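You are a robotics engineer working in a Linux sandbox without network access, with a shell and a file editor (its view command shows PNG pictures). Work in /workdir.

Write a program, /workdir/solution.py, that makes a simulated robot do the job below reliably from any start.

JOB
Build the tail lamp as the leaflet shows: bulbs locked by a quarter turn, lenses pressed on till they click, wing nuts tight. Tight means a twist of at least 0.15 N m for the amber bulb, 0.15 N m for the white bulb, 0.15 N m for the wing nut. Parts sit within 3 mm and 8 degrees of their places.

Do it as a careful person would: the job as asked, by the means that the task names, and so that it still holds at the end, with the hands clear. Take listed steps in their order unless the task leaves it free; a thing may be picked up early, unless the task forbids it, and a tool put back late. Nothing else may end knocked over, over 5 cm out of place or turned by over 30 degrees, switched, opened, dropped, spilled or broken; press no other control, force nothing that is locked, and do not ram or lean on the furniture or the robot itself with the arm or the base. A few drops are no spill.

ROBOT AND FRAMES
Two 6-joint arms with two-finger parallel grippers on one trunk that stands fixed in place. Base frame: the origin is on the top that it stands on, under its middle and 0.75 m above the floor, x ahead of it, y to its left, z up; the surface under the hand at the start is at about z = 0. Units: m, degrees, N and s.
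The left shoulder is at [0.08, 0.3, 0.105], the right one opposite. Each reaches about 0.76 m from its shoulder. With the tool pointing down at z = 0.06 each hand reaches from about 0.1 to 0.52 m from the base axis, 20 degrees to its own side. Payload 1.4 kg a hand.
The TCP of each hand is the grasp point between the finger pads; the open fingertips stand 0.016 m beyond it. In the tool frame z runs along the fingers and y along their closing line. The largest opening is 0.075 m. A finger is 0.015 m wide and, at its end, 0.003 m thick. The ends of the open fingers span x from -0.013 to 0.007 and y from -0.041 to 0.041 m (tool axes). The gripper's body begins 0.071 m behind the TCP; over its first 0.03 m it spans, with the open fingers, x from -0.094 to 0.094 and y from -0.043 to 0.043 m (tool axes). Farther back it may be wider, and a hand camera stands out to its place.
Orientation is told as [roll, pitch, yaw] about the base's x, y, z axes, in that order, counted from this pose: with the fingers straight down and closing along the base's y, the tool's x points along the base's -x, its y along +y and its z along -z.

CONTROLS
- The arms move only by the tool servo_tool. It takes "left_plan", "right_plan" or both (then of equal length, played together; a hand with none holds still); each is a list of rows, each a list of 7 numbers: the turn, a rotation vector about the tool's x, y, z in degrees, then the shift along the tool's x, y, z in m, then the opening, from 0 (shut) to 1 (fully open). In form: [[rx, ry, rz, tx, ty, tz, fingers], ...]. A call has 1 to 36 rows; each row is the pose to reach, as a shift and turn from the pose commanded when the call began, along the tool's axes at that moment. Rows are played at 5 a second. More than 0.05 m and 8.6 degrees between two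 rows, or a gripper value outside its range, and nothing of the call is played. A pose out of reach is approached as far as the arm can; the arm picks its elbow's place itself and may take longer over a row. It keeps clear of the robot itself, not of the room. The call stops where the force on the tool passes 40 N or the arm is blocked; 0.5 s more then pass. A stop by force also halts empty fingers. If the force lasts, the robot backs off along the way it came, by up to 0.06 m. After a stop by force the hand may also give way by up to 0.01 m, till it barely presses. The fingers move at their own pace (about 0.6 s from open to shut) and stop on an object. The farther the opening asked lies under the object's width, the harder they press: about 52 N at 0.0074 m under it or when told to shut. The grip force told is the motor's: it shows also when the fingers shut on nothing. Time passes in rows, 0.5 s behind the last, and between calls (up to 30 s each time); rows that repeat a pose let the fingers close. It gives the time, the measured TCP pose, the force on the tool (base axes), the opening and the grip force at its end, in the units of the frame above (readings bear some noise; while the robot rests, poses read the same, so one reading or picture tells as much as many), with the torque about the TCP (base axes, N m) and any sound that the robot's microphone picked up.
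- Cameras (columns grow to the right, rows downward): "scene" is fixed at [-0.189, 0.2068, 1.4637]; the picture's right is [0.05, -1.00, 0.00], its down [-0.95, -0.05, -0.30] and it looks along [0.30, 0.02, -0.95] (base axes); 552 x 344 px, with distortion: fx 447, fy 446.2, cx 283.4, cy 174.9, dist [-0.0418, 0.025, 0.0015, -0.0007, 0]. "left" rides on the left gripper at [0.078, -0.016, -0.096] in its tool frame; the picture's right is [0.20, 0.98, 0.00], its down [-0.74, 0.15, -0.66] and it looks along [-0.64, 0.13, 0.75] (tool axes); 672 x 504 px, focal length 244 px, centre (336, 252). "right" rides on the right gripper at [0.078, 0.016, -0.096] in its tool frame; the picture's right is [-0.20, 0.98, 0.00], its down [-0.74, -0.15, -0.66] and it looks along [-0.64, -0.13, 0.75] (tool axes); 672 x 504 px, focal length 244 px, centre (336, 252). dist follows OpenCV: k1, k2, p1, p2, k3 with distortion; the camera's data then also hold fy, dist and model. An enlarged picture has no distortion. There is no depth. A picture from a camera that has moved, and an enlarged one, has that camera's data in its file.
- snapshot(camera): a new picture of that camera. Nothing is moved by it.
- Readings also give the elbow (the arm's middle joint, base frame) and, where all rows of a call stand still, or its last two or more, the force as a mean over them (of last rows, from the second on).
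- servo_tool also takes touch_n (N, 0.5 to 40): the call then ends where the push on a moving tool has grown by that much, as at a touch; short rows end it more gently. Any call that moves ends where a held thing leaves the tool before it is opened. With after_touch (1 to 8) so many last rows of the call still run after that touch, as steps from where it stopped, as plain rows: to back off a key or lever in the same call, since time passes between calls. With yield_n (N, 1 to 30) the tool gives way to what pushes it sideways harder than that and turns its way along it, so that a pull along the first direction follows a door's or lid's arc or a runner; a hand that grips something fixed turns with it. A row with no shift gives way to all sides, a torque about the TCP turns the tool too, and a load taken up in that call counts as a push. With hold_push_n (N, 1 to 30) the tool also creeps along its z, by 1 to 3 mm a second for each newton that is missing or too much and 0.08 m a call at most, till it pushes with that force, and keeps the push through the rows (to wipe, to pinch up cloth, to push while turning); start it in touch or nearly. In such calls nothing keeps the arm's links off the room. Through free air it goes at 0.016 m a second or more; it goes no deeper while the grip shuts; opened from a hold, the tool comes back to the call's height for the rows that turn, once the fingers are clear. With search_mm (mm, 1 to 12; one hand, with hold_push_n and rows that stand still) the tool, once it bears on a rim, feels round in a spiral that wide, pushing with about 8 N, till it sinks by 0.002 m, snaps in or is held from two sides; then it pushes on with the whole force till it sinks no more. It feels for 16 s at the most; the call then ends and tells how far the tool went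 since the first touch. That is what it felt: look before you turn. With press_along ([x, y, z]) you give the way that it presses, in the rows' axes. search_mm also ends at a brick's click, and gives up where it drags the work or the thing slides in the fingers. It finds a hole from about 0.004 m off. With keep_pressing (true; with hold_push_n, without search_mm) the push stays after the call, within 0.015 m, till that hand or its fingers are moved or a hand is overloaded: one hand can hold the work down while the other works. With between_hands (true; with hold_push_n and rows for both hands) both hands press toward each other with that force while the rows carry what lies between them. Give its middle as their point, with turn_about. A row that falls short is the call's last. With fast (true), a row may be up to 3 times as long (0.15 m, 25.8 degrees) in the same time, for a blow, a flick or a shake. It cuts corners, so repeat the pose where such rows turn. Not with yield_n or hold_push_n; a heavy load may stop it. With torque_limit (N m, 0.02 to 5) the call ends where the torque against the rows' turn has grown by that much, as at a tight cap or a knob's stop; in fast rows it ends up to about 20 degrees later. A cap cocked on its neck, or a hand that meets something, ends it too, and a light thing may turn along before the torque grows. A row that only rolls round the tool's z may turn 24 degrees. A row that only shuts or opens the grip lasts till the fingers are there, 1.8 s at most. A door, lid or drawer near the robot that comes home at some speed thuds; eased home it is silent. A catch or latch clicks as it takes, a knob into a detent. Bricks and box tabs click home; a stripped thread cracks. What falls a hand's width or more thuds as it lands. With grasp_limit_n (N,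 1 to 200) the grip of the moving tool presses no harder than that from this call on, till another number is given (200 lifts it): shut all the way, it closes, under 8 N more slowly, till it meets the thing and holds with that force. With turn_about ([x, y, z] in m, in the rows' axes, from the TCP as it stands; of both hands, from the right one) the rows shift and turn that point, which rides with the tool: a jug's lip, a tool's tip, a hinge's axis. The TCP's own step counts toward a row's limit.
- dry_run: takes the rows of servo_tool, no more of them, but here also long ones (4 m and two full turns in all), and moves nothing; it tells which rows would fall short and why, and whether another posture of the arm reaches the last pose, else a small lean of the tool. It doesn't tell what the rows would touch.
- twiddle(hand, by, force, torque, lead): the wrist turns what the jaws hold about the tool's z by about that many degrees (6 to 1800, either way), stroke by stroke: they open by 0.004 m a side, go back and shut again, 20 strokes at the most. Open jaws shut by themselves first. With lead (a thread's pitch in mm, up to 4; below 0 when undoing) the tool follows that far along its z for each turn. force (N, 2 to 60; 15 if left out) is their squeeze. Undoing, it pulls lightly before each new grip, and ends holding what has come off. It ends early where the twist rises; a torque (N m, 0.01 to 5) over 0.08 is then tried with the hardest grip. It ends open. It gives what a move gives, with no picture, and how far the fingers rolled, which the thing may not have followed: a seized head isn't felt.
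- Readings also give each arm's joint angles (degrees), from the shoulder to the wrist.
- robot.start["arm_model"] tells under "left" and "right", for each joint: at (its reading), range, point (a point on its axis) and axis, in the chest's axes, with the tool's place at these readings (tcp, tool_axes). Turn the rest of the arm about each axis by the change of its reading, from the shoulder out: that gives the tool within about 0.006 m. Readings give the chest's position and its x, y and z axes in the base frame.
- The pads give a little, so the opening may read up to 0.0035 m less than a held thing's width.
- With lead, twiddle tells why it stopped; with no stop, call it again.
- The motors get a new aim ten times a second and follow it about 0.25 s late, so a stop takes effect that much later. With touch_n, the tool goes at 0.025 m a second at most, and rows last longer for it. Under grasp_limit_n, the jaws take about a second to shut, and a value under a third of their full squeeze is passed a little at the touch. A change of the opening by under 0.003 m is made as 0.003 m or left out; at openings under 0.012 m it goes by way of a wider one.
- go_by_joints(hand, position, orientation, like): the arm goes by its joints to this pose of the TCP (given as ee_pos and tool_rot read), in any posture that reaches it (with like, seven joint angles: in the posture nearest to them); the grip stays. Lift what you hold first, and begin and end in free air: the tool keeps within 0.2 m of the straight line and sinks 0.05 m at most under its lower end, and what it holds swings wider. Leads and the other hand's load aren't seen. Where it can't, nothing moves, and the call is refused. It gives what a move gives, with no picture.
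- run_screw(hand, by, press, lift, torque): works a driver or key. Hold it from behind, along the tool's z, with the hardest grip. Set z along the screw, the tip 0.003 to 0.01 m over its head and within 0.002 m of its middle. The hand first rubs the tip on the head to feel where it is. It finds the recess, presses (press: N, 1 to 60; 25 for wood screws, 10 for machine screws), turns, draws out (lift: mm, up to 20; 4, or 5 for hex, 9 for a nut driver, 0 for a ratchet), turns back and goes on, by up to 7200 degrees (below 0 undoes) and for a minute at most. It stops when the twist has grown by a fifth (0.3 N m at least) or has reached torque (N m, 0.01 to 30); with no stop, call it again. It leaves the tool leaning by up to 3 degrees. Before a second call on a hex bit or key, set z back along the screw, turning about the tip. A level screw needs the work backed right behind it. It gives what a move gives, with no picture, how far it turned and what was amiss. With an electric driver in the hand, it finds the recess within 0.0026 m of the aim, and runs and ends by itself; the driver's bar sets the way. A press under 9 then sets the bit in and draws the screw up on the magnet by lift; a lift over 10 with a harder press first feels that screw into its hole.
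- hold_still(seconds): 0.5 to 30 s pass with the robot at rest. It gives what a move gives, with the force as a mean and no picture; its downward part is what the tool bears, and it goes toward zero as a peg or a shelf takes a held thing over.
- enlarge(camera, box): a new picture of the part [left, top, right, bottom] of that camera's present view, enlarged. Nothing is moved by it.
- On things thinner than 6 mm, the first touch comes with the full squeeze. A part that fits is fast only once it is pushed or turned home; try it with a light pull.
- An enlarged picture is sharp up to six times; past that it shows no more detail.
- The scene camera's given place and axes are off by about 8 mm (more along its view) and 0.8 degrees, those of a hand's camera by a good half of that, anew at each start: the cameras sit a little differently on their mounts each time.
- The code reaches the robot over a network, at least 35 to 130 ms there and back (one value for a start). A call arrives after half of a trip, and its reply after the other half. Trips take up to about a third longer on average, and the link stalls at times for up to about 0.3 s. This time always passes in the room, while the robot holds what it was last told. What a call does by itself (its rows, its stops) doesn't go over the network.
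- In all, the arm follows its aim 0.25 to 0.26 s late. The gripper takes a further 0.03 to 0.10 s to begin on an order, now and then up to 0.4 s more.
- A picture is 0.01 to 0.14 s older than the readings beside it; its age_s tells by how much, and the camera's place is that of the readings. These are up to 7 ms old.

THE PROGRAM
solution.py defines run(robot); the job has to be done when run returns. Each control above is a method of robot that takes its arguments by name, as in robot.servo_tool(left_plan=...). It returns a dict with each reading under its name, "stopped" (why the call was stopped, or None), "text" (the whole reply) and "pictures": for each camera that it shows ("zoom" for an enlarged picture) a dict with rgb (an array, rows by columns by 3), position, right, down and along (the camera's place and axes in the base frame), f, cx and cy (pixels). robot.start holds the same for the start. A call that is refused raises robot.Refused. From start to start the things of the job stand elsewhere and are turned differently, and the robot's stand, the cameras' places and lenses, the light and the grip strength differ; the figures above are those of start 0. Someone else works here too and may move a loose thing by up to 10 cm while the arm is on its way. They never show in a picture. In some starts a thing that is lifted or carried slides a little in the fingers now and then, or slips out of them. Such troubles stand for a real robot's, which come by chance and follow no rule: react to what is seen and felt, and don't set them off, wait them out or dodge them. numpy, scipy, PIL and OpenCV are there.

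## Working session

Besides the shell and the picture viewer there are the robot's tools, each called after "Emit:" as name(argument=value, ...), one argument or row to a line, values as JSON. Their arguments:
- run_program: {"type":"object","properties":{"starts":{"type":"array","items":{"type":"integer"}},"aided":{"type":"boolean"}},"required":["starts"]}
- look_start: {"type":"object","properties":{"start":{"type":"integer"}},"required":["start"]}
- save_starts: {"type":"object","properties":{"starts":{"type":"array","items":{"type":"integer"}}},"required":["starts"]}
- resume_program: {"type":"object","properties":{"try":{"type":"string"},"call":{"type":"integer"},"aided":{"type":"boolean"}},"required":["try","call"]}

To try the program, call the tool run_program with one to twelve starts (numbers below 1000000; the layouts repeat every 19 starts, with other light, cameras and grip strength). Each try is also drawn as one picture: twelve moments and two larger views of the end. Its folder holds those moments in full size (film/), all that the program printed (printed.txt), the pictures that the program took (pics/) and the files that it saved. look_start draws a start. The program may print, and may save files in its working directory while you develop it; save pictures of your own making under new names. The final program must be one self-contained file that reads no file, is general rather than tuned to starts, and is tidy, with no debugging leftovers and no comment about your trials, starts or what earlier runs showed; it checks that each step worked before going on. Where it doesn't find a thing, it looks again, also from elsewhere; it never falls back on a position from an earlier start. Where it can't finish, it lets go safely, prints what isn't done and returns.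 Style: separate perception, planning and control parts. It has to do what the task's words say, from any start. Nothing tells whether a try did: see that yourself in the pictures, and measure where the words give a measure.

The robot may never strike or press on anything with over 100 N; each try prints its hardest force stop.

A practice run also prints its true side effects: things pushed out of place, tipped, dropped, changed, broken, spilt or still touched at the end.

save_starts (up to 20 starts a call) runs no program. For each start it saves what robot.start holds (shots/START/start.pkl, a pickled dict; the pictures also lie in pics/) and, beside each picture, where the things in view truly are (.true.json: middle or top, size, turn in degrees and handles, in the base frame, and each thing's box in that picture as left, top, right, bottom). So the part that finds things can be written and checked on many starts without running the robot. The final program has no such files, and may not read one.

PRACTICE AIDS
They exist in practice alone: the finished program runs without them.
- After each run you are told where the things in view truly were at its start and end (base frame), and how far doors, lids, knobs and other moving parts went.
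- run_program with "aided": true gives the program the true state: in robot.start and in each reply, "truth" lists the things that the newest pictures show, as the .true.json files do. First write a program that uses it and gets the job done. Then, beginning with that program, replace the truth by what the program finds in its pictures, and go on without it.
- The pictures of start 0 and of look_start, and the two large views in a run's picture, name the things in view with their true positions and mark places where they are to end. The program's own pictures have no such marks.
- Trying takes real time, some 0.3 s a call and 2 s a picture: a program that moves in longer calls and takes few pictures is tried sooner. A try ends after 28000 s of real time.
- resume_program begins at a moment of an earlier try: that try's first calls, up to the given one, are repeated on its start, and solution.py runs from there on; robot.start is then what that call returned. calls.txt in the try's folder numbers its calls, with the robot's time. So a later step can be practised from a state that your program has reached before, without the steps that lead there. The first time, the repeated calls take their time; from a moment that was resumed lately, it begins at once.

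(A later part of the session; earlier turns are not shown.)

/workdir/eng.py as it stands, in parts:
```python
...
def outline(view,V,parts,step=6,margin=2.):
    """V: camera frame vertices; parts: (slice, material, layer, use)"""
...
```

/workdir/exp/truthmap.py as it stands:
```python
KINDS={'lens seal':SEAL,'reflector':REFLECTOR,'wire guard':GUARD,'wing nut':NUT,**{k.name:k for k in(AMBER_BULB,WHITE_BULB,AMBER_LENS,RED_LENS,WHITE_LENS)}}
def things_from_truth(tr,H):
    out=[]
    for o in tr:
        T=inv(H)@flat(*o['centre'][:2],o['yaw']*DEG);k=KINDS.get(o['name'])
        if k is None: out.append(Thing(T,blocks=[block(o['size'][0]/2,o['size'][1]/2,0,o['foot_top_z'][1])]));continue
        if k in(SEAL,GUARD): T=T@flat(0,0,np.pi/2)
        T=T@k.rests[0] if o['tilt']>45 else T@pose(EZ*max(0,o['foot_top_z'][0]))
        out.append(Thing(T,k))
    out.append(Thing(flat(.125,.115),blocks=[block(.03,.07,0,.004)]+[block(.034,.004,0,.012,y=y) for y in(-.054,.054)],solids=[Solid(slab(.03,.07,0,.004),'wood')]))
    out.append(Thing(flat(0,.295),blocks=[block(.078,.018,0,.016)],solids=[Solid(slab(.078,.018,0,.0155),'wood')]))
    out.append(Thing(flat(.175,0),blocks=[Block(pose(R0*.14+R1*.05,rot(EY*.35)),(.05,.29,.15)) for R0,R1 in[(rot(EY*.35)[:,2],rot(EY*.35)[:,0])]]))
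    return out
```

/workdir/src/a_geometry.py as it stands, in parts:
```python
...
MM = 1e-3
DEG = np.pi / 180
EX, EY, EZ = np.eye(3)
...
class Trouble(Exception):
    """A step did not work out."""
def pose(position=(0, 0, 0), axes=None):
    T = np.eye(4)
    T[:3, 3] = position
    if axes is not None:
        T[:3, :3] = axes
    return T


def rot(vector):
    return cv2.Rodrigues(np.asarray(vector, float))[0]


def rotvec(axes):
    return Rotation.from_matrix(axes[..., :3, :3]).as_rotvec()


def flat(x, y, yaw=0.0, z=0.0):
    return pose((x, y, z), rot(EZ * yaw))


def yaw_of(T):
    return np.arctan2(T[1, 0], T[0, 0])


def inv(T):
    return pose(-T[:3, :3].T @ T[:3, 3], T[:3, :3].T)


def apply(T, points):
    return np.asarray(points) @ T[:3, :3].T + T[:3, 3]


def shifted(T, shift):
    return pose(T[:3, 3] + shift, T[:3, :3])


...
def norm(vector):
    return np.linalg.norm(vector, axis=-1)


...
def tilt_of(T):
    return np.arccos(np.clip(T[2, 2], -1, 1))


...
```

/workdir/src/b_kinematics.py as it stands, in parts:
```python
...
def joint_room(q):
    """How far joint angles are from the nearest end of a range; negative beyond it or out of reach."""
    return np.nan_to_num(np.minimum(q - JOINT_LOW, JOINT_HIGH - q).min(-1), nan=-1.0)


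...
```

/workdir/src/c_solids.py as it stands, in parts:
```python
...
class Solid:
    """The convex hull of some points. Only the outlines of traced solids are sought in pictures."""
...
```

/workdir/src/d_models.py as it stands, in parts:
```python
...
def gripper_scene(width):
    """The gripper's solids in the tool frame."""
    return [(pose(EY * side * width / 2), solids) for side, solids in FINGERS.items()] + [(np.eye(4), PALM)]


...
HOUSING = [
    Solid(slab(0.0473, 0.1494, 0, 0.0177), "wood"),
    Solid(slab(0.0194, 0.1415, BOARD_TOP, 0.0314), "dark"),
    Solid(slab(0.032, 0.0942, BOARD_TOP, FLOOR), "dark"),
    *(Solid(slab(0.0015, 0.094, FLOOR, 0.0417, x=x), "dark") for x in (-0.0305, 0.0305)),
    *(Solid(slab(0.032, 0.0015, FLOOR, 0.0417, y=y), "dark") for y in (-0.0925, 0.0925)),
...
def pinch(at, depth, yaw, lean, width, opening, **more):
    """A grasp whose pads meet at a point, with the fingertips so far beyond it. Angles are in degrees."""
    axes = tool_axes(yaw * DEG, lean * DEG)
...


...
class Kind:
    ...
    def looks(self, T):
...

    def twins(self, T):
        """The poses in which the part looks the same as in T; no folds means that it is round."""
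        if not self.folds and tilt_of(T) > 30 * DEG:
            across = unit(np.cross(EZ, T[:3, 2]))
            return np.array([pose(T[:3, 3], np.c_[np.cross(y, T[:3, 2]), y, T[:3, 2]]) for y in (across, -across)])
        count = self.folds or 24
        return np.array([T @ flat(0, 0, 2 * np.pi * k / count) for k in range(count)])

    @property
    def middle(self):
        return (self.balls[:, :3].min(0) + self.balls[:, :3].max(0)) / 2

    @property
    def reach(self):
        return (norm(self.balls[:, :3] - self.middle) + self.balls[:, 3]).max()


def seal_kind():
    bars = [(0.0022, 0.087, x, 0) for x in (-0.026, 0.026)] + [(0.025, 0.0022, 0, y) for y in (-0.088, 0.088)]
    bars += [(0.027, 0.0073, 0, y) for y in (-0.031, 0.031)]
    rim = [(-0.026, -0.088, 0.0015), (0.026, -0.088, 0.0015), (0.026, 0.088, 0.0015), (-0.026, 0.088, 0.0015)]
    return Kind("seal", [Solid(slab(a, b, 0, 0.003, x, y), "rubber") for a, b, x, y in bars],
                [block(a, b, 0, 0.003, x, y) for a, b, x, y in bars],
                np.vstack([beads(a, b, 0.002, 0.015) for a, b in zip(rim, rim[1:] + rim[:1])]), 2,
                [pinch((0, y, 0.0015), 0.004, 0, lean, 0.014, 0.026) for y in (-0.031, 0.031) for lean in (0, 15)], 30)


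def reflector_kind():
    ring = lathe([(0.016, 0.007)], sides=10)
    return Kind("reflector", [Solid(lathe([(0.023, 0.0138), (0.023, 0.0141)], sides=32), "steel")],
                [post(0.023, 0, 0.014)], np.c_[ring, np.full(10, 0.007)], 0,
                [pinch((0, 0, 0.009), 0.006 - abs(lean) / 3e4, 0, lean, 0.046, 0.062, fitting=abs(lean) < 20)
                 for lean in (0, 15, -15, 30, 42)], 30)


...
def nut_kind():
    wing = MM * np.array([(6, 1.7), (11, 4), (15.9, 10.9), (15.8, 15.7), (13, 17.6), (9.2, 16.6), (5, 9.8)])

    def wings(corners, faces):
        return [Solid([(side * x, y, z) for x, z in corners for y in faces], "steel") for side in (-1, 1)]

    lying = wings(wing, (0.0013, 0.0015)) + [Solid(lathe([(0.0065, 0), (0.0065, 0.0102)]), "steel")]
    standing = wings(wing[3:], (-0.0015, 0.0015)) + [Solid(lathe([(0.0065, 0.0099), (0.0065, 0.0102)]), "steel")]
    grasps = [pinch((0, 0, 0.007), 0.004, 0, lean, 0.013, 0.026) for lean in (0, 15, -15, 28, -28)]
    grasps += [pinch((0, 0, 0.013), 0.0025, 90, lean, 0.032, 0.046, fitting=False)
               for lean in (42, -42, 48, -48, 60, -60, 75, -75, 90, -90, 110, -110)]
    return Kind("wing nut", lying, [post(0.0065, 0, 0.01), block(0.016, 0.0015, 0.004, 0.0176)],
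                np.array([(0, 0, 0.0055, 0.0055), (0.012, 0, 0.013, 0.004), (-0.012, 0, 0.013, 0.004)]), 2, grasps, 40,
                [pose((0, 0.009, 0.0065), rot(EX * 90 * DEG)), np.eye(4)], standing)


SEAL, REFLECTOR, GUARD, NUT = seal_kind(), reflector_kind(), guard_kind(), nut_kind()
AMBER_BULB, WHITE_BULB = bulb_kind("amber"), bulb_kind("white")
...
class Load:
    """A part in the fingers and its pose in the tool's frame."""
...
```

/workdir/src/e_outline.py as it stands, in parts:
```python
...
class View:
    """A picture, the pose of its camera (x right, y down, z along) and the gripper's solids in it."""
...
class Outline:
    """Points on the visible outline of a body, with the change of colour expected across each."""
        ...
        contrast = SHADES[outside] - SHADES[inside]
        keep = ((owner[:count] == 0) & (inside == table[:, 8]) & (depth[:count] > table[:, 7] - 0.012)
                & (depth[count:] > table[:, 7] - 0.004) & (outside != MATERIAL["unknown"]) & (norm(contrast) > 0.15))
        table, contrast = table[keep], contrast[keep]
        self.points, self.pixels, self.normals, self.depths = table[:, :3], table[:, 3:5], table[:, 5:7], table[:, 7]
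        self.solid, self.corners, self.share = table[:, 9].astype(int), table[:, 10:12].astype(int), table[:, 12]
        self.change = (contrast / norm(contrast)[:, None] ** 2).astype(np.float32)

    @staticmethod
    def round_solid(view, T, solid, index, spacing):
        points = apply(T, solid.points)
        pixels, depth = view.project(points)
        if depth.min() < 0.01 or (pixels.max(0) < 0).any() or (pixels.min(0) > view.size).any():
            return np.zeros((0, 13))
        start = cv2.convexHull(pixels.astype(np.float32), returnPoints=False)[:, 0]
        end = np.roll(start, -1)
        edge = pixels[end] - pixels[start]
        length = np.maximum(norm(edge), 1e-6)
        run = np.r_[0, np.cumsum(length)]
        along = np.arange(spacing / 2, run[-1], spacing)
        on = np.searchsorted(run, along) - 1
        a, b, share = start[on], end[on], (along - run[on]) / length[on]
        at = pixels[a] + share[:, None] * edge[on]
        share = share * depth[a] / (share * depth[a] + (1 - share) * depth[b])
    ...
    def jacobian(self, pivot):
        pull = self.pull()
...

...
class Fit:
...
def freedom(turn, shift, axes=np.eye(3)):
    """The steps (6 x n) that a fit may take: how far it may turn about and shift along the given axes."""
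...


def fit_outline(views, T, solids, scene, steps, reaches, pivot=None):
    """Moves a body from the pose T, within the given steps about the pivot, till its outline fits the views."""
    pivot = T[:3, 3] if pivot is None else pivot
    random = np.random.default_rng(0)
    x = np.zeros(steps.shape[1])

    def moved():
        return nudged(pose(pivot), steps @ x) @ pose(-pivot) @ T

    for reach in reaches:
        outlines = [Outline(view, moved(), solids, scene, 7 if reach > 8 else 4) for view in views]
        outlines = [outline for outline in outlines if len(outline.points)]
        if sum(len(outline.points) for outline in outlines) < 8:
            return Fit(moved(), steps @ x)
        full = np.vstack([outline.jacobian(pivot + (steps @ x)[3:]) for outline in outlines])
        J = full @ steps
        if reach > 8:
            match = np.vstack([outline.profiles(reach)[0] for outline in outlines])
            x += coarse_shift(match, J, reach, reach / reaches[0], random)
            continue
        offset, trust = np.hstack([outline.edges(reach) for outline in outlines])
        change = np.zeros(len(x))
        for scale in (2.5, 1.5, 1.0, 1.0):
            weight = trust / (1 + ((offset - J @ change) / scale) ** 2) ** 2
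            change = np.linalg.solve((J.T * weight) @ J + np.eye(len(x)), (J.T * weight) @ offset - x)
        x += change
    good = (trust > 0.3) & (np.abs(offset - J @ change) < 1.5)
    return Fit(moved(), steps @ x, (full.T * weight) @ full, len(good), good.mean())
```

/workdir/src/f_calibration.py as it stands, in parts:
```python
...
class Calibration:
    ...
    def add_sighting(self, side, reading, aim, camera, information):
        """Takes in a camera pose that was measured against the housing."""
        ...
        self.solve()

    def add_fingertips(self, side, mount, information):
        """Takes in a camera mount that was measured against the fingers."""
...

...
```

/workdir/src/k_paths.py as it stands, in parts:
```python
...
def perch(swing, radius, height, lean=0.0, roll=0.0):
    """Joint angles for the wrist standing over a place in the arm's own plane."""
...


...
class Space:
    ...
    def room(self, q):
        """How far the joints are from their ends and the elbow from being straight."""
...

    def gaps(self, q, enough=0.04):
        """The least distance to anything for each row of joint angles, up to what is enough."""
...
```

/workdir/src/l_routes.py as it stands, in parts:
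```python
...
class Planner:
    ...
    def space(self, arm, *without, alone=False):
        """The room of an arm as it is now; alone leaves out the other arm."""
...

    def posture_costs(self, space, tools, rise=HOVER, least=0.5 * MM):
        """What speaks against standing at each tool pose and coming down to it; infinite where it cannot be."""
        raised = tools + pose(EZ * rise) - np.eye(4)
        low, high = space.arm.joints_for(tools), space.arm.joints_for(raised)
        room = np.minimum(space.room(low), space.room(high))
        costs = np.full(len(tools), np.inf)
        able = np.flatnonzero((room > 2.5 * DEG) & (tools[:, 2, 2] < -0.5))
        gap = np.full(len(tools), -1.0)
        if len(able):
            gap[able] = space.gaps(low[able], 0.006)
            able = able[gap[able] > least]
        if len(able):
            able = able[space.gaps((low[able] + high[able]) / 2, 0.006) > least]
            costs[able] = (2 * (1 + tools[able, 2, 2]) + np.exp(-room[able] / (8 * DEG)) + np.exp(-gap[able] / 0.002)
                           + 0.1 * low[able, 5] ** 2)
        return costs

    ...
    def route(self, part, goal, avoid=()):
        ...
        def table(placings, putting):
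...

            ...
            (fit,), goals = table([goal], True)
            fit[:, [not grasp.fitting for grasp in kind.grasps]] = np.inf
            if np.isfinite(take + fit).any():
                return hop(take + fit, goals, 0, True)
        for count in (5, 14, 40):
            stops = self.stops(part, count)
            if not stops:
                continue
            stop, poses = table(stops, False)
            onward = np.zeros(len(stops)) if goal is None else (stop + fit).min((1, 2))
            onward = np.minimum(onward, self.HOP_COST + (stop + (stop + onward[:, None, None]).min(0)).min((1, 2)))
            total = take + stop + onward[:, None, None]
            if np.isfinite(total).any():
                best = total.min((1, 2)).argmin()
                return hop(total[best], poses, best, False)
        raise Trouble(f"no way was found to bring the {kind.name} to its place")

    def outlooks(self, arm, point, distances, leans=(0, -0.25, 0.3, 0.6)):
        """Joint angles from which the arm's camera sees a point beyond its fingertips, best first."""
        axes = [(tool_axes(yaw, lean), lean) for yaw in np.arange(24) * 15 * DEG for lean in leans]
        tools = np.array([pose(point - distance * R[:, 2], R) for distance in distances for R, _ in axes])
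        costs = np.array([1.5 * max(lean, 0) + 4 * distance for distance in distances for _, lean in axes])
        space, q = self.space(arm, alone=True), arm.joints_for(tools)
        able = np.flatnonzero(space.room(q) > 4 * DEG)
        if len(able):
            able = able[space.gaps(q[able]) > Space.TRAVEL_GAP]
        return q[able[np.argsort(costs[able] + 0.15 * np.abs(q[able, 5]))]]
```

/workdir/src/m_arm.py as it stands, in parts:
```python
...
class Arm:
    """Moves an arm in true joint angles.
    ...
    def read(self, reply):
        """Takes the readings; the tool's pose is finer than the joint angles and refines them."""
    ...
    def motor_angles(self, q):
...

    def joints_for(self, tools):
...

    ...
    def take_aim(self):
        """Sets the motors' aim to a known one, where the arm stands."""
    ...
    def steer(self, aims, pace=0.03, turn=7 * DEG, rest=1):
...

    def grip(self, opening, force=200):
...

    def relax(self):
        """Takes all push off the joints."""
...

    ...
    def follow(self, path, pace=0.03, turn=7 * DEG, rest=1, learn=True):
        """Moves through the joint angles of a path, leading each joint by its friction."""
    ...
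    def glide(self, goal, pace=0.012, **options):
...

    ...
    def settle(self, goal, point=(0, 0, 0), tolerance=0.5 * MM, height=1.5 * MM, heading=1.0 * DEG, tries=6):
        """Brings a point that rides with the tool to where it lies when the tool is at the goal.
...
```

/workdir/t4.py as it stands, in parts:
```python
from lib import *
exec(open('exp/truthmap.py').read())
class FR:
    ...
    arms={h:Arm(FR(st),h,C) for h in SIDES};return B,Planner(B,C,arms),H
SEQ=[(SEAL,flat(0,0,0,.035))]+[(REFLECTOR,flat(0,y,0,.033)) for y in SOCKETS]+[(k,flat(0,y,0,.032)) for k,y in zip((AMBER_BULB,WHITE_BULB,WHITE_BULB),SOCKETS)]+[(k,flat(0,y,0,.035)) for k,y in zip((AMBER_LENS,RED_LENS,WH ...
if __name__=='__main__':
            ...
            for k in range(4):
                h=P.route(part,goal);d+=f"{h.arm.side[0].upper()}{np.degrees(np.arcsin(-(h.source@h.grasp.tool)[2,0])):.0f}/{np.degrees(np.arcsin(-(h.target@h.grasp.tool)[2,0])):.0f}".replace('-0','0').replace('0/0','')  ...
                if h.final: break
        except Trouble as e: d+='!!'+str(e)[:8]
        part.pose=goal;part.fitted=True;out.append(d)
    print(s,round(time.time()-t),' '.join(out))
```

```bash
cd /workdir; python3 - <<'EOF'
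p='src/e_outline.py';s=open(p).read()
s=s.replace('''def fit_outline(views, T, solids, scene, steps, reaches, pivot=None):''','''def fit_outline(views, T, solids, scene, steps, pivot=None, reaches=None):''')
s=s.replace('''    for reach in reaches:
        outlines = [Outline(view, moved(), solids, scene, 7 if reach > 8 else 4) for view in views]
        outlines = [outline for outline in outlines if len(outline.points)]
''','''    def trace(spacing):
        return [outline for outline in (Outline(view, moved(), solids, scene, spacing) for view in views)
                if len(outline.points)]

    if reaches is None:
        doubt = np.hstack([1] + [norm(outline.jacobian(pivot) @ steps) for outline in trace(12)])
        widest = min(2.5 * np.percentile(doubt, 80), 80)
        reaches = [int(widest / 2 ** k) for k in range(4) if widest / 2 ** k >= 9] + [6, 4, 4]
    for reach in reaches:
        outlines = trace(7 if reach > 8 else 4)
''')
open(p,'w').write(s)
p='src/d_models.py';s=open(p).read()
s=s.replace('''0.014, 0.026) for y in (-0.031, 0.031) for lean in (0, 15)], 30)''','''0.014, 0.026)
                 for y in (-0.031, 0.031) for lean in (0, 10, 20, 30)], 30)''')
s=s.replace('''pinch((0, 0, 0.009), 0.006 - abs(lean) / 3e4, 0''','''pinch((0, 0, 0.009), 0.005 - abs(lean) / 3e4, 0''')
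s=s.replace('''for lean in (42, -42, 48, -48, 60, -60, 75, -75, 90, -90, 110, -110)]''','''for lean in (54, -54, 60, -60, 75, -75, 90, -90, 110, -110)]''')
s=s.replace('''[pose((0, 0.009, 0.0065), rot(EX * 90 * DEG)), np.eye(4)], standing)''','''[pose((0, 0.009, 0.0065), rot(EX * 90 * DEG)), np.eye(4), pose(EZ * 0.0025, rot(EX * 22 * DEG))],
                standing)''')
s=s.replace('''    @property
    def middle(self):
        return (self.balls''','''    @staticmethod
    def settled(T):
        """How a part comes to rest that is let go on the table: from a small tilt it rights itself."""
        return flat(*T[:2, 3], yaw_of(T)) if tilt_of(T) < 30 * DEG else T

    @property
    def middle(self):
        return (self.balls''')
open(p,'w').write(s)
p='src/l_routes.py';s=open(p).read()
s=s.replace('''            stop, poses = table(stops, False)
            onward = np.zeros(len(stops)) if goal is None else (stop + fit).min((1, 2))
            onward = np.minimum(onward, self.HOP_COST + (stop + (stop + onward[:, None, None]).min(0)).min((1, 2)))
            total = take + stop + onward[:, None, None]
''','''            put, poses = table(stops, False)
            get = table([kind.settled(T) for T in stops], False)[0] if len(kind.rests) > 1 else put
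            onward = np.zeros(len(stops)) if goal is None else (get + fit).min((1, 2))
            onward = np.minimum(onward, self.HOP_COST + (get + (put + onward[:, None, None]).min(0)).min((1, 2)))
            total = take + put + onward[:, None, None]
''')
s=s.replace("(2 * (1 + tools[able, 2, 2]) +","(0.8 * np.arccos(np.minimum(-tools[able, 2, 2], 1)) +")
s=s.replace("np.exp(-room[able] / (8 * DEG)) + np.exp(-gap[able] / 0.002)\n                           + 0.1 * low[able, 5] ** 2)","np.exp(-room[able] / (6 * DEG))\n                           + np.exp(-gap[able] / 0.002) + 0.1 * low[able, 5] ** 2)")
s=s.replace('''    def outlooks(self, arm, point, distances, leans=(0, -0.25, 0.3, 0.6)):''','''    def outlooks(self, arm, point, distances=(0.08, 0.11, 0.15, 0.2), leans=(0, -0.25, 0.3, 0.6), like=None):''')
s=s.replace('''        return q[able[np.argsort(costs[able] + 0.15 * np.abs(q[able, 5]))]]''','''        roll = q[able, 5] - (0 if like is None else like[5])
        return q[able[np.argsort(costs[able] + 0.3 * np.abs(roll))]]

    def parking(self, arm):
        """Joint angles with the hand drawn in and turned away from the other arm."""
        outward = 1 if arm.side == "left" else -1
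        q = np.array([perch(outward * swing * DEG, radius, 0.16) for swing in (60, 80, 40, 100, 120, 20)
                      for radius in (0.17, 0.14)])
        return q[self.space(arm, alone=True).gaps(q, 0.04).argmax()]''')
open(p,'w').write(s)
p='exp/truthmap.py';s=open(p).read()
s=s.replace('.35','.47').replace('flat(.175,0)','flat(.174,0)')
open(p,'w').write(s)
p='t4.py';s=open(p).read()
s=s.replace("(SEAL,flat(0,0,0,.035))","(SEAL,flat(0,0,0,.037))").replace("part.pose=h.target\n","part.pose=kind.settled(h.target)\n").replace("part.pose=goal;","part.pose=goal if kind is not SEAL else flat(0,0,0,.032);")
open(p,'w').write(s)
EOF
cat > src/g_eyes.py <<'EOF'


# ======================================================================================
# Perception: measuring with the hand cameras
# ======================================================================================

class Eyes:
    """Takes pictures and measures the housing and the parts in them."""

    SIZE, FOCAL = np.array([672, 504]), 244.0
    GOOD = 0.45

    def __init__(self, robot, bench, calibration):
        self.robot, self.bench, self.calibration = robot, bench, calibration

    def view(self, arm, around=None, reach=0.06):
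        """A picture; with a point to look at, an enlarged one of what lies within reach of it."""
        mount = self.calibration.mount(arm.side)
        camera = arm.tool @ mount
        local = None if around is None else apply(inv(camera), around)
        if local is None or local[2] < reach:
            picture = self.robot.snapshot(camera=arm.side)["pictures"][arm.side]
        else:
            half = np.clip(reach / local[2] * self.FOCAL * 4 / 3, 57, self.SIZE[0] / 2) * np.array([1, 0.75])
            centre = np.clip(local[:2] / local[2] * self.FOCAL + self.SIZE / 2, half, self.SIZE - half)
            box = np.round(np.r_[centre - half, centre + half]).astype(int).tolist()
            picture = self.robot.enlarge(camera=arm.side, box=box)["pictures"]["zoom"]
        return View(picture, camera, [(inv(mount) @ T, solids) for T, solids in gripper_scene(arm.width)])

    def scene(self, arm, *without):
        if arm.load:
            arm.load.part.pose = arm.tool @ arm.load.pose
        return self.bench.scene(*without)

    def measure_fingertips(self, arm):
        """Finds the camera's mount from the outline of the open fingers."""
        view = self.view(arm, apply(arm.tool, EZ * 0.004), 0.045)
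        view.gripper = []
        tool = arm.tool
        fingers = [Solid(apply(T, solid.points), "finger", solid.traced)
                   for T, solids in gripper_scene(arm.width) for solid in solids]
        fit = fit_outline([view], tool, fingers, self.scene(arm), freedom(0.3 * DEG, 4 * MM), view.pose[:3, 3])
        if fit.score > self.GOOD:
            turn = np.kron(np.eye(2), tool[:3, :3])
            self.calibration.add_fingertips(arm.side, inv(fit.pose) @ view.pose, turn.T @ fit.information @ turn)
        return fit

    def anchor(self, arm, view):
        """Measures the camera against the housing; the calibration learns from it and the rest is corrected."""
        calibration, housing = self.calibration, self.bench.housing
        steps = 1.3 * calibration.doubt(arm.side, arm.reading, arm.aim)
        fit = fit_outline([view], housing.pose, HOUSING, self.scene(arm, housing), steps, view.pose[:3, 3])
        if fit.score > self.GOOD and fit.count * fit.score > 50:
            view.pose = inv(fit.pose) @ view.pose
            calibration.add_sighting(arm.side, arm.reading, arm.aim, view.pose, fit.information)
            arm.correction = view.pose @ inv(calibration.camera(arm.side, arm.reading, arm.aim)[0])
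            return fit
        return None

    def fit_part(self, arm, view, part, T, steps):
        return fit_outline([view], T, part.kind.looks(T), self.scene(arm, part), steps, apply(T, part.kind.middle))

    def measure(self, arm, part, shift, turn, height=0.0):
        """Measures a part at rest, near where it is thought to be. Tells whether it is there."""
        view = self.view(arm, part.middle, max(0.04, 1.1 * part.kind.reach + 3 * shift))
        spins = part.kind.folds or tilt_of(part.pose) > 30 * DEG
        fit = self.fit_part(arm, view, part, part.pose, freedom((0, 0, turn * bool(spins)), (shift, shift, height)))
        if fit.score > self.GOOD:
            part.pose = fit.pose
        return fit

    def measure_load(self, arm, view, shift=2.5 * MM, turn=3 * DEG):
        """Measures how the part sits in the fingers, which hold it in their middle."""
        load, tool = arm.load, arm.tool
        square = 0.4 * DEG if load.part.kind not in (AMBER_BULB, WHITE_BULB, REFLECTOR) else turn / 2
        steps = freedom((square, turn, square), (shift, 0.3 * MM, shift), tool[:3, :3])
        fit = self.fit_part(arm, view, load.part, tool @ load.pose, steps)
        if fit.score > self.GOOD:
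            load.pose = inv(tool) @ fit.pose
        return fit
EOF
cat > src/n_hands.py <<'EOF'


# ======================================================================================
# Control: going, taking and putting down
# ======================================================================================

class Hands:
    """The basic skills. One arm works at a time while the other is parked."""

    def __init__(self, arms, planner, eyes):
        self.arms, self.planner, self.eyes = arms, planner, eyes
        self.working = set()

    def travel(self, arm, goal):
        other = self.planner.other(arm)
        if other.side in self.working:
            self.park(other)
        self.working.add(arm.side)
        self.move(arm, goal)

    def move(self, arm, goal):
        arm.take_aim()
        arm.correction = np.eye(4)
        path = self.planner.space(arm).path(arm.joints, goal)
        if path is None:
            raise Trouble("no free way was found")
        arm.follow(path, rest=2)

    def park(self, arm):
        self.move(arm, self.planner.parking(arm))
        self.working.discard(arm.side)

    def travel_to(self, arm, tool):
        arm.correction = np.eye(4)
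        goal = arm.joints_for(tool)
        if not joint_room(goal) > 0:
            raise Trouble("the place is out of reach")
        self.travel(arm, goal)

    def look_at(self, arm, point, like=None):
        """Brings the camera over a point; tells whether it could."""
        arm.correction = np.eye(4)
        outlooks = self.planner.outlooks(arm, point, like=like)
        if len(outlooks):
            self.travel(arm, outlooks[0])
        return len(outlooks) > 0

    def rise(self, arm, height, pace=0.012):
        arm.glide(shifted(arm.tool, EZ * height), pace)

    def close_on(self, arm, part, grasp):
        arm.grip(0, part.kind.squeeze)
        if not grasp.width - 4.5 * MM < arm.width < grasp.width + 2.5 * MM:
            arm.grip(grasp.opening)
            self.rise(arm, Planner.HOVER)
            raise Trouble(f"the fingers did not close well on the {part.kind.name}")

    def take(self, arm, part, grasp, source):
        """Grips a part that has been measured, and lifts it."""
        twin = inv(part.pose) @ source
        arm.opening = grasp.opening
        self.travel_to(arm, shifted(source @ grasp.tool, EZ * Planner.HOVER))
        arm.glide(shifted(source @ grasp.tool, EZ * 0.018), rest=2)
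        fit = self.eyes.measure(arm, part, 1.5 * MM, 1.5 * DEG, 0.8 * MM)
        if fit.score < Eyes.GOOD:
            self.rise(arm, 0.02)
            raise Trouble(f"the {part.kind.name} is not where it was")
        goal = part.pose @ twin @ grasp.tool
        arm.glide(goal, 0.006)
        arm.settle(goal, tolerance=1.2 * MM, height=1.0 * MM, heading=1.5 * DEG, tries=3)
        self.close_on(arm, part, grasp)
        held = inv(arm.tool) @ part.pose @ twin
        meant = inv(grasp.tool)
        held[:3, :3] = rot(EY * rotvec(held[:3, :3] @ meant[:3, :3].T)[1]) @ meant[:3, :3]
        held[1, 3] = meant[1, 3]
        arm.load = Load(part, grasp, held, arm.width)
        self.rise(arm, Planner.HOVER)

    def let_go(self, arm, opening):
        load = arm.load
        load.part.pose = arm.tool @ load.pose
        arm.grip(opening)
        arm.load = None

    def sink(self, arm, depth, point):
        """Lowers the tool by the shoulder alone, which does not sway it. Gives how far it went."""
        before = apply(arm.tool, point)[2]
        arm.follow([arm.joints + np.eye(6)[1] * depth / -arm.jacobian(point)[5, 1]], 0.003, rest=2, learn=False)
        return before - apply(arm.tool, point)[2]

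    def push(self, arm, force, point, seconds=1.0):
        """Builds up a downward push at a point that rides with the tool."""
        load = arm.jacobian(point)[5] * -force / Arm.STIFFNESS
        aim = arm.motor_angles(arm.joints) + load
        aim[1] += arm.friction[1][1]
        arm.steer(aim, 0.012, rest=int(seconds * 5))

    def put_down(self, arm, target):
        """Sets the load on the table."""
        load = arm.load
        self.travel_to(arm, shifted(target @ inv(load.pose), EZ * Planner.HOVER))
        self.eyes.measure_load(arm, self.eyes.view(arm, apply(arm.tool @ load.pose, load.part.kind.middle),
                                                   max(0.045, 1.2 * load.part.kind.reach)))
        arm.glide(shifted(target @ inv(load.pose), EZ * 0.003), 0.008)
        self.sink(arm, 0.005, load.pose[:3, 3])
        arm.relax()
        self.let_go(arm, load.grasp.opening)
        settled = load.part.kind.settled(load.part.pose)
        load.part.pose = settled if tilt_of(target) < 30 * DEG else pose((*settled[:2, 3], target[2, 3]), target[:3, :3])
        self.rise(arm, Planner.HOVER)
EOF
python3 t4.py 0 1 4 6 10 17
```

```text
0 3 sea:L10/10 ref:L ref:L ref:L bul:L-20/60 bul:LL-36/44 bul:LL-36/44 len:L len:L15/15 len:L gua:L12/12 nut:L30/-38L nut:L-30/38L
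1 2 sea:!!no way w ref:L ref:R ref:L15/15 bul:L bul:L-28/52 bul:!!no hand  len:!!no hand  len:R15/15 len:R gua:RR12/12 nut:L30/-38R15/15 nut:!!no hand 
4 3 sea:L10/10 ref:L ref:L ref:L bul:L-20/-20L-36/44 bul:L bul:L-20/60 len:L15/15 len:R15/15 len:R15/15 gua:R12/12L12/12 nut:R36/-32L nut:L20/20R-30/38L15/15
6 4 sea:R20/20 ref:L ref:!!no hand  ref:!!no hand  ?amber bulb bul:!!no hand  bul:RR-28/52 len:R len:R55/55R len:R gua:R12/12 nut:R30/-38R nut:RR30/-38R
10 3 sea:!!no way w ref:R ref:R ref:L-15/-15R bul:L-36/44 bul:LL-20/60 bul:LR-20/60 len:R len:R len:R gua:RR nut:LR-30/38R ?wing nut
17 2 sea:L10/10 ref:L ref:R ref:L15/15 bul:L-36/44 bul:!!no hand  bul:L-20/60 len:R15/15 len:R15/15 len:R gua:R12/12 nut:!!no hand  nut:R30/-38R
```

```bash
cd /workdir && ls && wc -l src/*.py exp/*.py
```

```text
an1.py
an2.py
an3.py
an4.py
an5.py
an6.py
build.py
dev.py
eng.py
exp
lib.py
mont.py
pics
runs
sf.py
sf2.py
shots
solution.py
src
start0
t1.py
t2.py
t3.py
t4.py
t5.py
tmp
  100 src/a_geometry.py
   69 src/b_kinematics.py
  100 src/c_solids.py
  245 src/d_models.py
  227 src/e_outline.py
  115 src/f_calibration.py
   80 src/g_eyes.py
  100 src/k_paths.py
  146 src/l_routes.py
  194 src/m_arm.py
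  110 src/n_hands.py
   32 exp/base.py
   34 exp/e1.py
   30 exp/e2.py
   16 exp/e3.py
   14 exp/e4.py
   50 exp/kin.py
   13 exp/truthmap.py
   46 exp/x0.py
   25 exp/x1.py
 1746 total
```

```bash
cd /workdir && cat src/a_geometry.py src/b_kinematics.py src/c_solids.py
```

```text
"""Builds the tail lamp of the leaflet with two soft arms and their hand cameras.

The file has five parts: geometry and models, perception, planning, control and the job's steps.
Lengths are in metres and angles in radians; a pose is a 4 x 4 matrix.
"""
import heapq
import itertools
from dataclasses import dataclass, field

import cv2
import numpy as np
from scipy.spatial import ConvexHull
from scipy.spatial.transform import Rotation

# ======================================================================================
# Geometry
# ======================================================================================

MM = 1e-3
DEG = np.pi / 180
EX, EY, EZ = np.eye(3)
TOOL_DOWN = np.diag([-1.0, 1.0, -1.0])
SIDES = ("left", "right")


class Trouble(Exception):
    """A step did not work out."""


def pose(position=(0, 0, 0), axes=None):
    T = np.eye(4)
    T[:3, 3] = position
    if axes is not None:
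        T[:3, :3] = axes
    return T


def rot(vector):
    return cv2.Rodrigues(np.asarray(vector, float))[0]


def rotvec(axes):
    return Rotation.from_matrix(axes[..., :3, :3]).as_rotvec()


def flat(x, y, yaw=0.0, z=0.0):
    return pose((x, y, z), rot(EZ * yaw))


def yaw_of(T):
    return np.arctan2(T[1, 0], T[0, 0])


def inv(T):
    return pose(-T[:3, :3].T @ T[:3, 3], T[:3, :3].T)


def apply(T, points):
    return np.asarray(points) @ T[:3, :3].T + T[:3, 3]


def shifted(T, shift):
    return pose(T[:3, 3] + shift, T[:3, :3])


def nudged(T, step):
    """T turned about its own origin by step[:3] and shifted by step[3:], both in the outer axes."""
    return pose(T[:3, 3] + step[3:], rot(step[:3]) @ T[:3, :3])


def difference(goal, T):
    """The step that nudges T to goal."""
    return np.r_[rotvec(goal[:3, :3] @ T[:3, :3].T), goal[:3, 3] - T[:3, 3]]


def norm(vector):
    return np.linalg.norm(vector, axis=-1)


def unit(vector):
    return vector / norm(vector)[..., None]


def wrap(angle, period=2 * np.pi):
    return (angle + period / 2) % period - period / 2


def tilt_of(T):
    return np.arccos(np.clip(T[2, 2], -1, 1))


def axis_turns(axis, angles):
    """Rotation matrices about the x, y or z axis (0, 1, 2) for an array of angles."""
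    i, j = (axis + 1) % 3, (axis + 2) % 3
    R = np.zeros(np.shape(angles) + (3, 3))
    R[..., axis, axis] = 1
    R[..., i, i] = R[..., j, j] = np.cos(angles)
    R[..., j, i] = np.sin(angles)
    R[..., i, j] = -R[..., j, i]
    return R


# ======================================================================================
# The arms' kinematics
# ======================================================================================

SHOULDER = np.array([0.02, 0.0, 0.105])
UPPER_ARM = np.array([0.0, 0.0, 0.264])
FOREARM = np.array([0.245, 0.0, 0.06])
WRIST = np.array([0.0, 0.0, -0.074])
TOOL = np.array([0.044, 0.0, 0.1662])
JOINT_LOW = np.array([-148, -88, 2, -88, -88, -118]) * DEG
JOINT_HIGH = np.array([148, 118, 175, 88, 88, 118]) * DEG
JOINT_SIGN = {"left": np.array([-1, 1, 1, 1, 1, -1]), "right": np.array([1, 1, 1, 1, -1, 1])}
JOINT_ZERO = np.array([0, 0, 0, 0, 90, 0])
MOUNT = {
    "left": pose((0.0781, -0.0164, -0.096), rot(EZ * -11.7 * DEG) @ rot(EY * -41.05 * DEG) @ rot(EZ * 90 * DEG)),
    "right": pose((0.0781, 0.016, -0.0955), rot(EZ * 11.7 * DEG) @ rot(EY * -41.05 * DEG) @ rot(EZ * 90 * DEG)),
}


def chain(q):
    """Tool poses, joint points and joint axes for joint angles q (..., 6), in the frame of the arm's foot."""
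    q = np.asarray(q, float)
    swing = axis_turns(2, q[..., 0])
    upper = swing @ axis_turns(1, q[..., 1])
    fore = upper @ axis_turns(1, q[..., 2] - np.pi / 2)
    hand = fore @ axis_turns(1, q[..., 3] - np.pi / 2)
    tool = hand @ axis_turns(0, q[..., 4]) @ TOOL_DOWN @ axis_turns(2, q[..., 5])
    shoulder = swing @ SHOULDER
    elbow = shoulder + upper @ UPPER_ARM
    bend = elbow + fore @ FOREARM
    wrist = bend + hand @ WRIST
    T = np.zeros(q.shape[:-1] + (4, 4))
    T[..., :3, :3], T[..., :3, 3], T[..., 3, 3] = tool, wrist + tool @ TOOL, 1
    across = swing[..., 1]
    points = np.stack([0 * shoulder, shoulder, elbow, bend, wrist, wrist], -2)
    axes = np.stack([swing[..., 2], across, across, across, hand[..., 0], tool[..., 2]], -2)
    return T, points, axes


def solve_chain(T):
    """Joint angles (..., 6) for tool poses in the frame of the arm's foot; NaN where too far."""
    wrist = T[..., :3, 3] - T[..., :3, :3] @ TOOL
    swing = np.arctan2(wrist[..., 1], wrist[..., 0])
    M = axis_turns(2, -swing) @ T[..., :3, :3] @ TOOL_DOWN
    pitch = np.arctan2(M[..., 0, 2], M[..., 2, 2])
    lean = -np.arcsin(np.clip(M[..., 1, 2], -1, 1))
    roll = -np.arctan2(M[..., 1, 0], M[..., 1, 1])
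    r = norm(wrist[..., :2]) - SHOULDER[0] - WRIST[2] * np.sin(pitch)
    z = wrist[..., 2] - SHOULDER[2] - WRIST[2] * np.cos(pitch)
    a, b = UPPER_ARM[2], norm(FOREARM)
    cosine = (r * r + z * z - a * a - b * b) / (2 * a * b)
    fold = np.arccos(np.where(np.abs(cosine) < 1, cosine, np.nan))
    shoulder = np.arctan2(r, z) - np.arctan2(b * np.sin(fold), a + b * np.cos(fold))
    elbow = fold + np.arctan2(FOREARM[2], FOREARM[0])
    return np.stack([swing, shoulder, elbow, pitch + np.pi - shoulder - elbow, lean, roll], -1)


def joint_room(q):
    """How far joint angles are from the nearest end of a range; negative beyond it or out of reach."""
    return np.nan_to_num(np.minimum(q - JOINT_LOW, JOINT_HIGH - q).min(-1), nan=-1.0)


def jacobian(q, point=None):
    """Turn and shift (6 x 6) of a point riding with the tool per radian of each joint, in the foot's frame."""
    T, points, axes = chain(q)
    at = T[:3, 3] if point is None else apply(T, point)
    return np.vstack([axes.T, np.cross(axes, at - points).T])


# ======================================================================================
# Solids: convex pieces for the pictures, blocks and balls for keeping clear
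# ======================================================================================

COLOURS = {
    "table": (125, 160, 125), "wood": (175, 130, 85), "dark": (72, 66, 66), "brass": (125, 100, 40),
    "yellow": (235, 190, 50), "white": (230, 225, 210), "amber": (230, 125, 25), "red": (160, 25, 25),
    "rubber": (175, 172, 165), "steel": (190, 185, 175), "finger": (58, 56, 54), "paper": (235, 222, 200),
    "frosted": (160, 180, 155), "unknown": (128, 128, 128),
}
MATERIAL = {name: index for index, name in enumerate(COLOURS)}


class Solid:
    """The convex hull of some points. Only the outlines of traced solids are sought in pictures."""

    def __init__(self, points, material, traced=True):
        hull = ConvexHull(points)
        self.points = np.asarray(points, float)
        self.planes = np.unique(np.round(hull.equations, 6), axis=0).astype(np.float32)
        self.centre = (self.points.min(0) + self.points.max(0)) / 2
        self.radius = norm(self.points - self.centre).max()
        self.material, self.traced = MATERIAL[material], traced

    def depth_along(self, origin, rays):
        """Where each ray enters the solid, in lengths of the ray; infinite for a miss."""
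        height = self.planes[:, :3] @ origin + self.planes[:, 3]
        slope = rays @ self.planes[:, :3].T
        at = -height / np.where(np.abs(slope) < 1e-9, 1e-9, slope)
        enter = np.where(slope <= -1e-9, at, -np.inf).max(1)
        leave = np.where(slope > -1e-9, at, np.inf).min(1)
        return np.where((enter < leave) & (enter > 0), enter, np.inf)


def prism(outline, low, high):
    return np.array([(x, y, z) for z in (low, high) for x, y in outline])


def slab(half_x, half_y, low, high, x=0.0, y=0.0, corner=0.0):
    turns = np.array([0, 30, 60, 90] if corner else [0]) * DEG
    return prism([(x + i * (half_x - corner + corner * np.cos(a)), y + j * (half_y - corner + corner * np.sin(a)))
                  for i in (-1, 1) for j in (-1, 1) for a in turns], low, high)


def lathe(profile, x=0.0, y=0.0, sides=24):
    """Rings of (radius, height) round an upright axis."""
    turns = np.arange(sides) * 2 * np.pi / sides
    ring = np.c_[np.cos(turns), np.sin(turns)] * (1 + (np.pi / sides) ** 2 / 3)
    return np.vstack([np.c_[ring * radius + (x, y), np.full(sides, z)] for radius, z in profile])


def frame_along(start, end):
    """A pose at start whose z points to end."""
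    z = unit(np.subtract(end, start, dtype=float))
    x = unit(np.cross(EY if abs(z[1]) < 0.9 else EZ, z))
    return pose(start, np.c_[x, np.cross(z, x), z])


def rod(start, end, radius):
    length = norm(np.subtract(end, start))
    return apply(frame_along(start, end), lathe([(radius, 0), (radius, length)], sides=10))


@dataclass
class Block:
    """A box whose upright edges may be rounded, as far as to a cylinder."""
    pose: np.ndarray
    half: tuple
    corner: float = 0.0

    def placed(self, T):
        return Block(T @ self.pose, self.half, self.corner)

    def distance(self, points):
        beyond = np.abs((points - self.pose[:3, 3]) @ self.pose[:3, :3]) - self.half
        x, y = beyond[..., 0] + self.corner, beyond[..., 1] + self.corner
        aside = np.hypot(np.maximum(x, 0), np.maximum(y, 0)) + np.minimum(np.maximum(x, y), 0) - self.corner
        above = beyond[..., 2]
        return np.hypot(np.maximum(aside, 0), np.maximum(above, 0)) + np.minimum(np.maximum(aside, above), 0)


def block(half_x, half_y, low, high, x=0.0, y=0.0, corner=0.0):
    return Block(pose((x, y, (low + high) / 2)), (half_x, half_y, (high - low) / 2), corner)


def post(radius, low, high, x=0.0, y=0.0):
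    return block(radius, radius, low, high, x, y, radius)


def beam(start, end, radius):
    half = norm(np.subtract(end, start)) / 2
    return Block(frame_along(start, end) @ pose(EZ * half), (radius, radius, half + radius / 2), radius)


def beads(start, end, radius, pitch):
    """Balls (x, y, z, radius) in a row."""
    count = int(np.ceil(norm(np.subtract(end, start)) / pitch)) + 1
    return np.c_[np.linspace(start, end, count), np.full(count, radius)]
```

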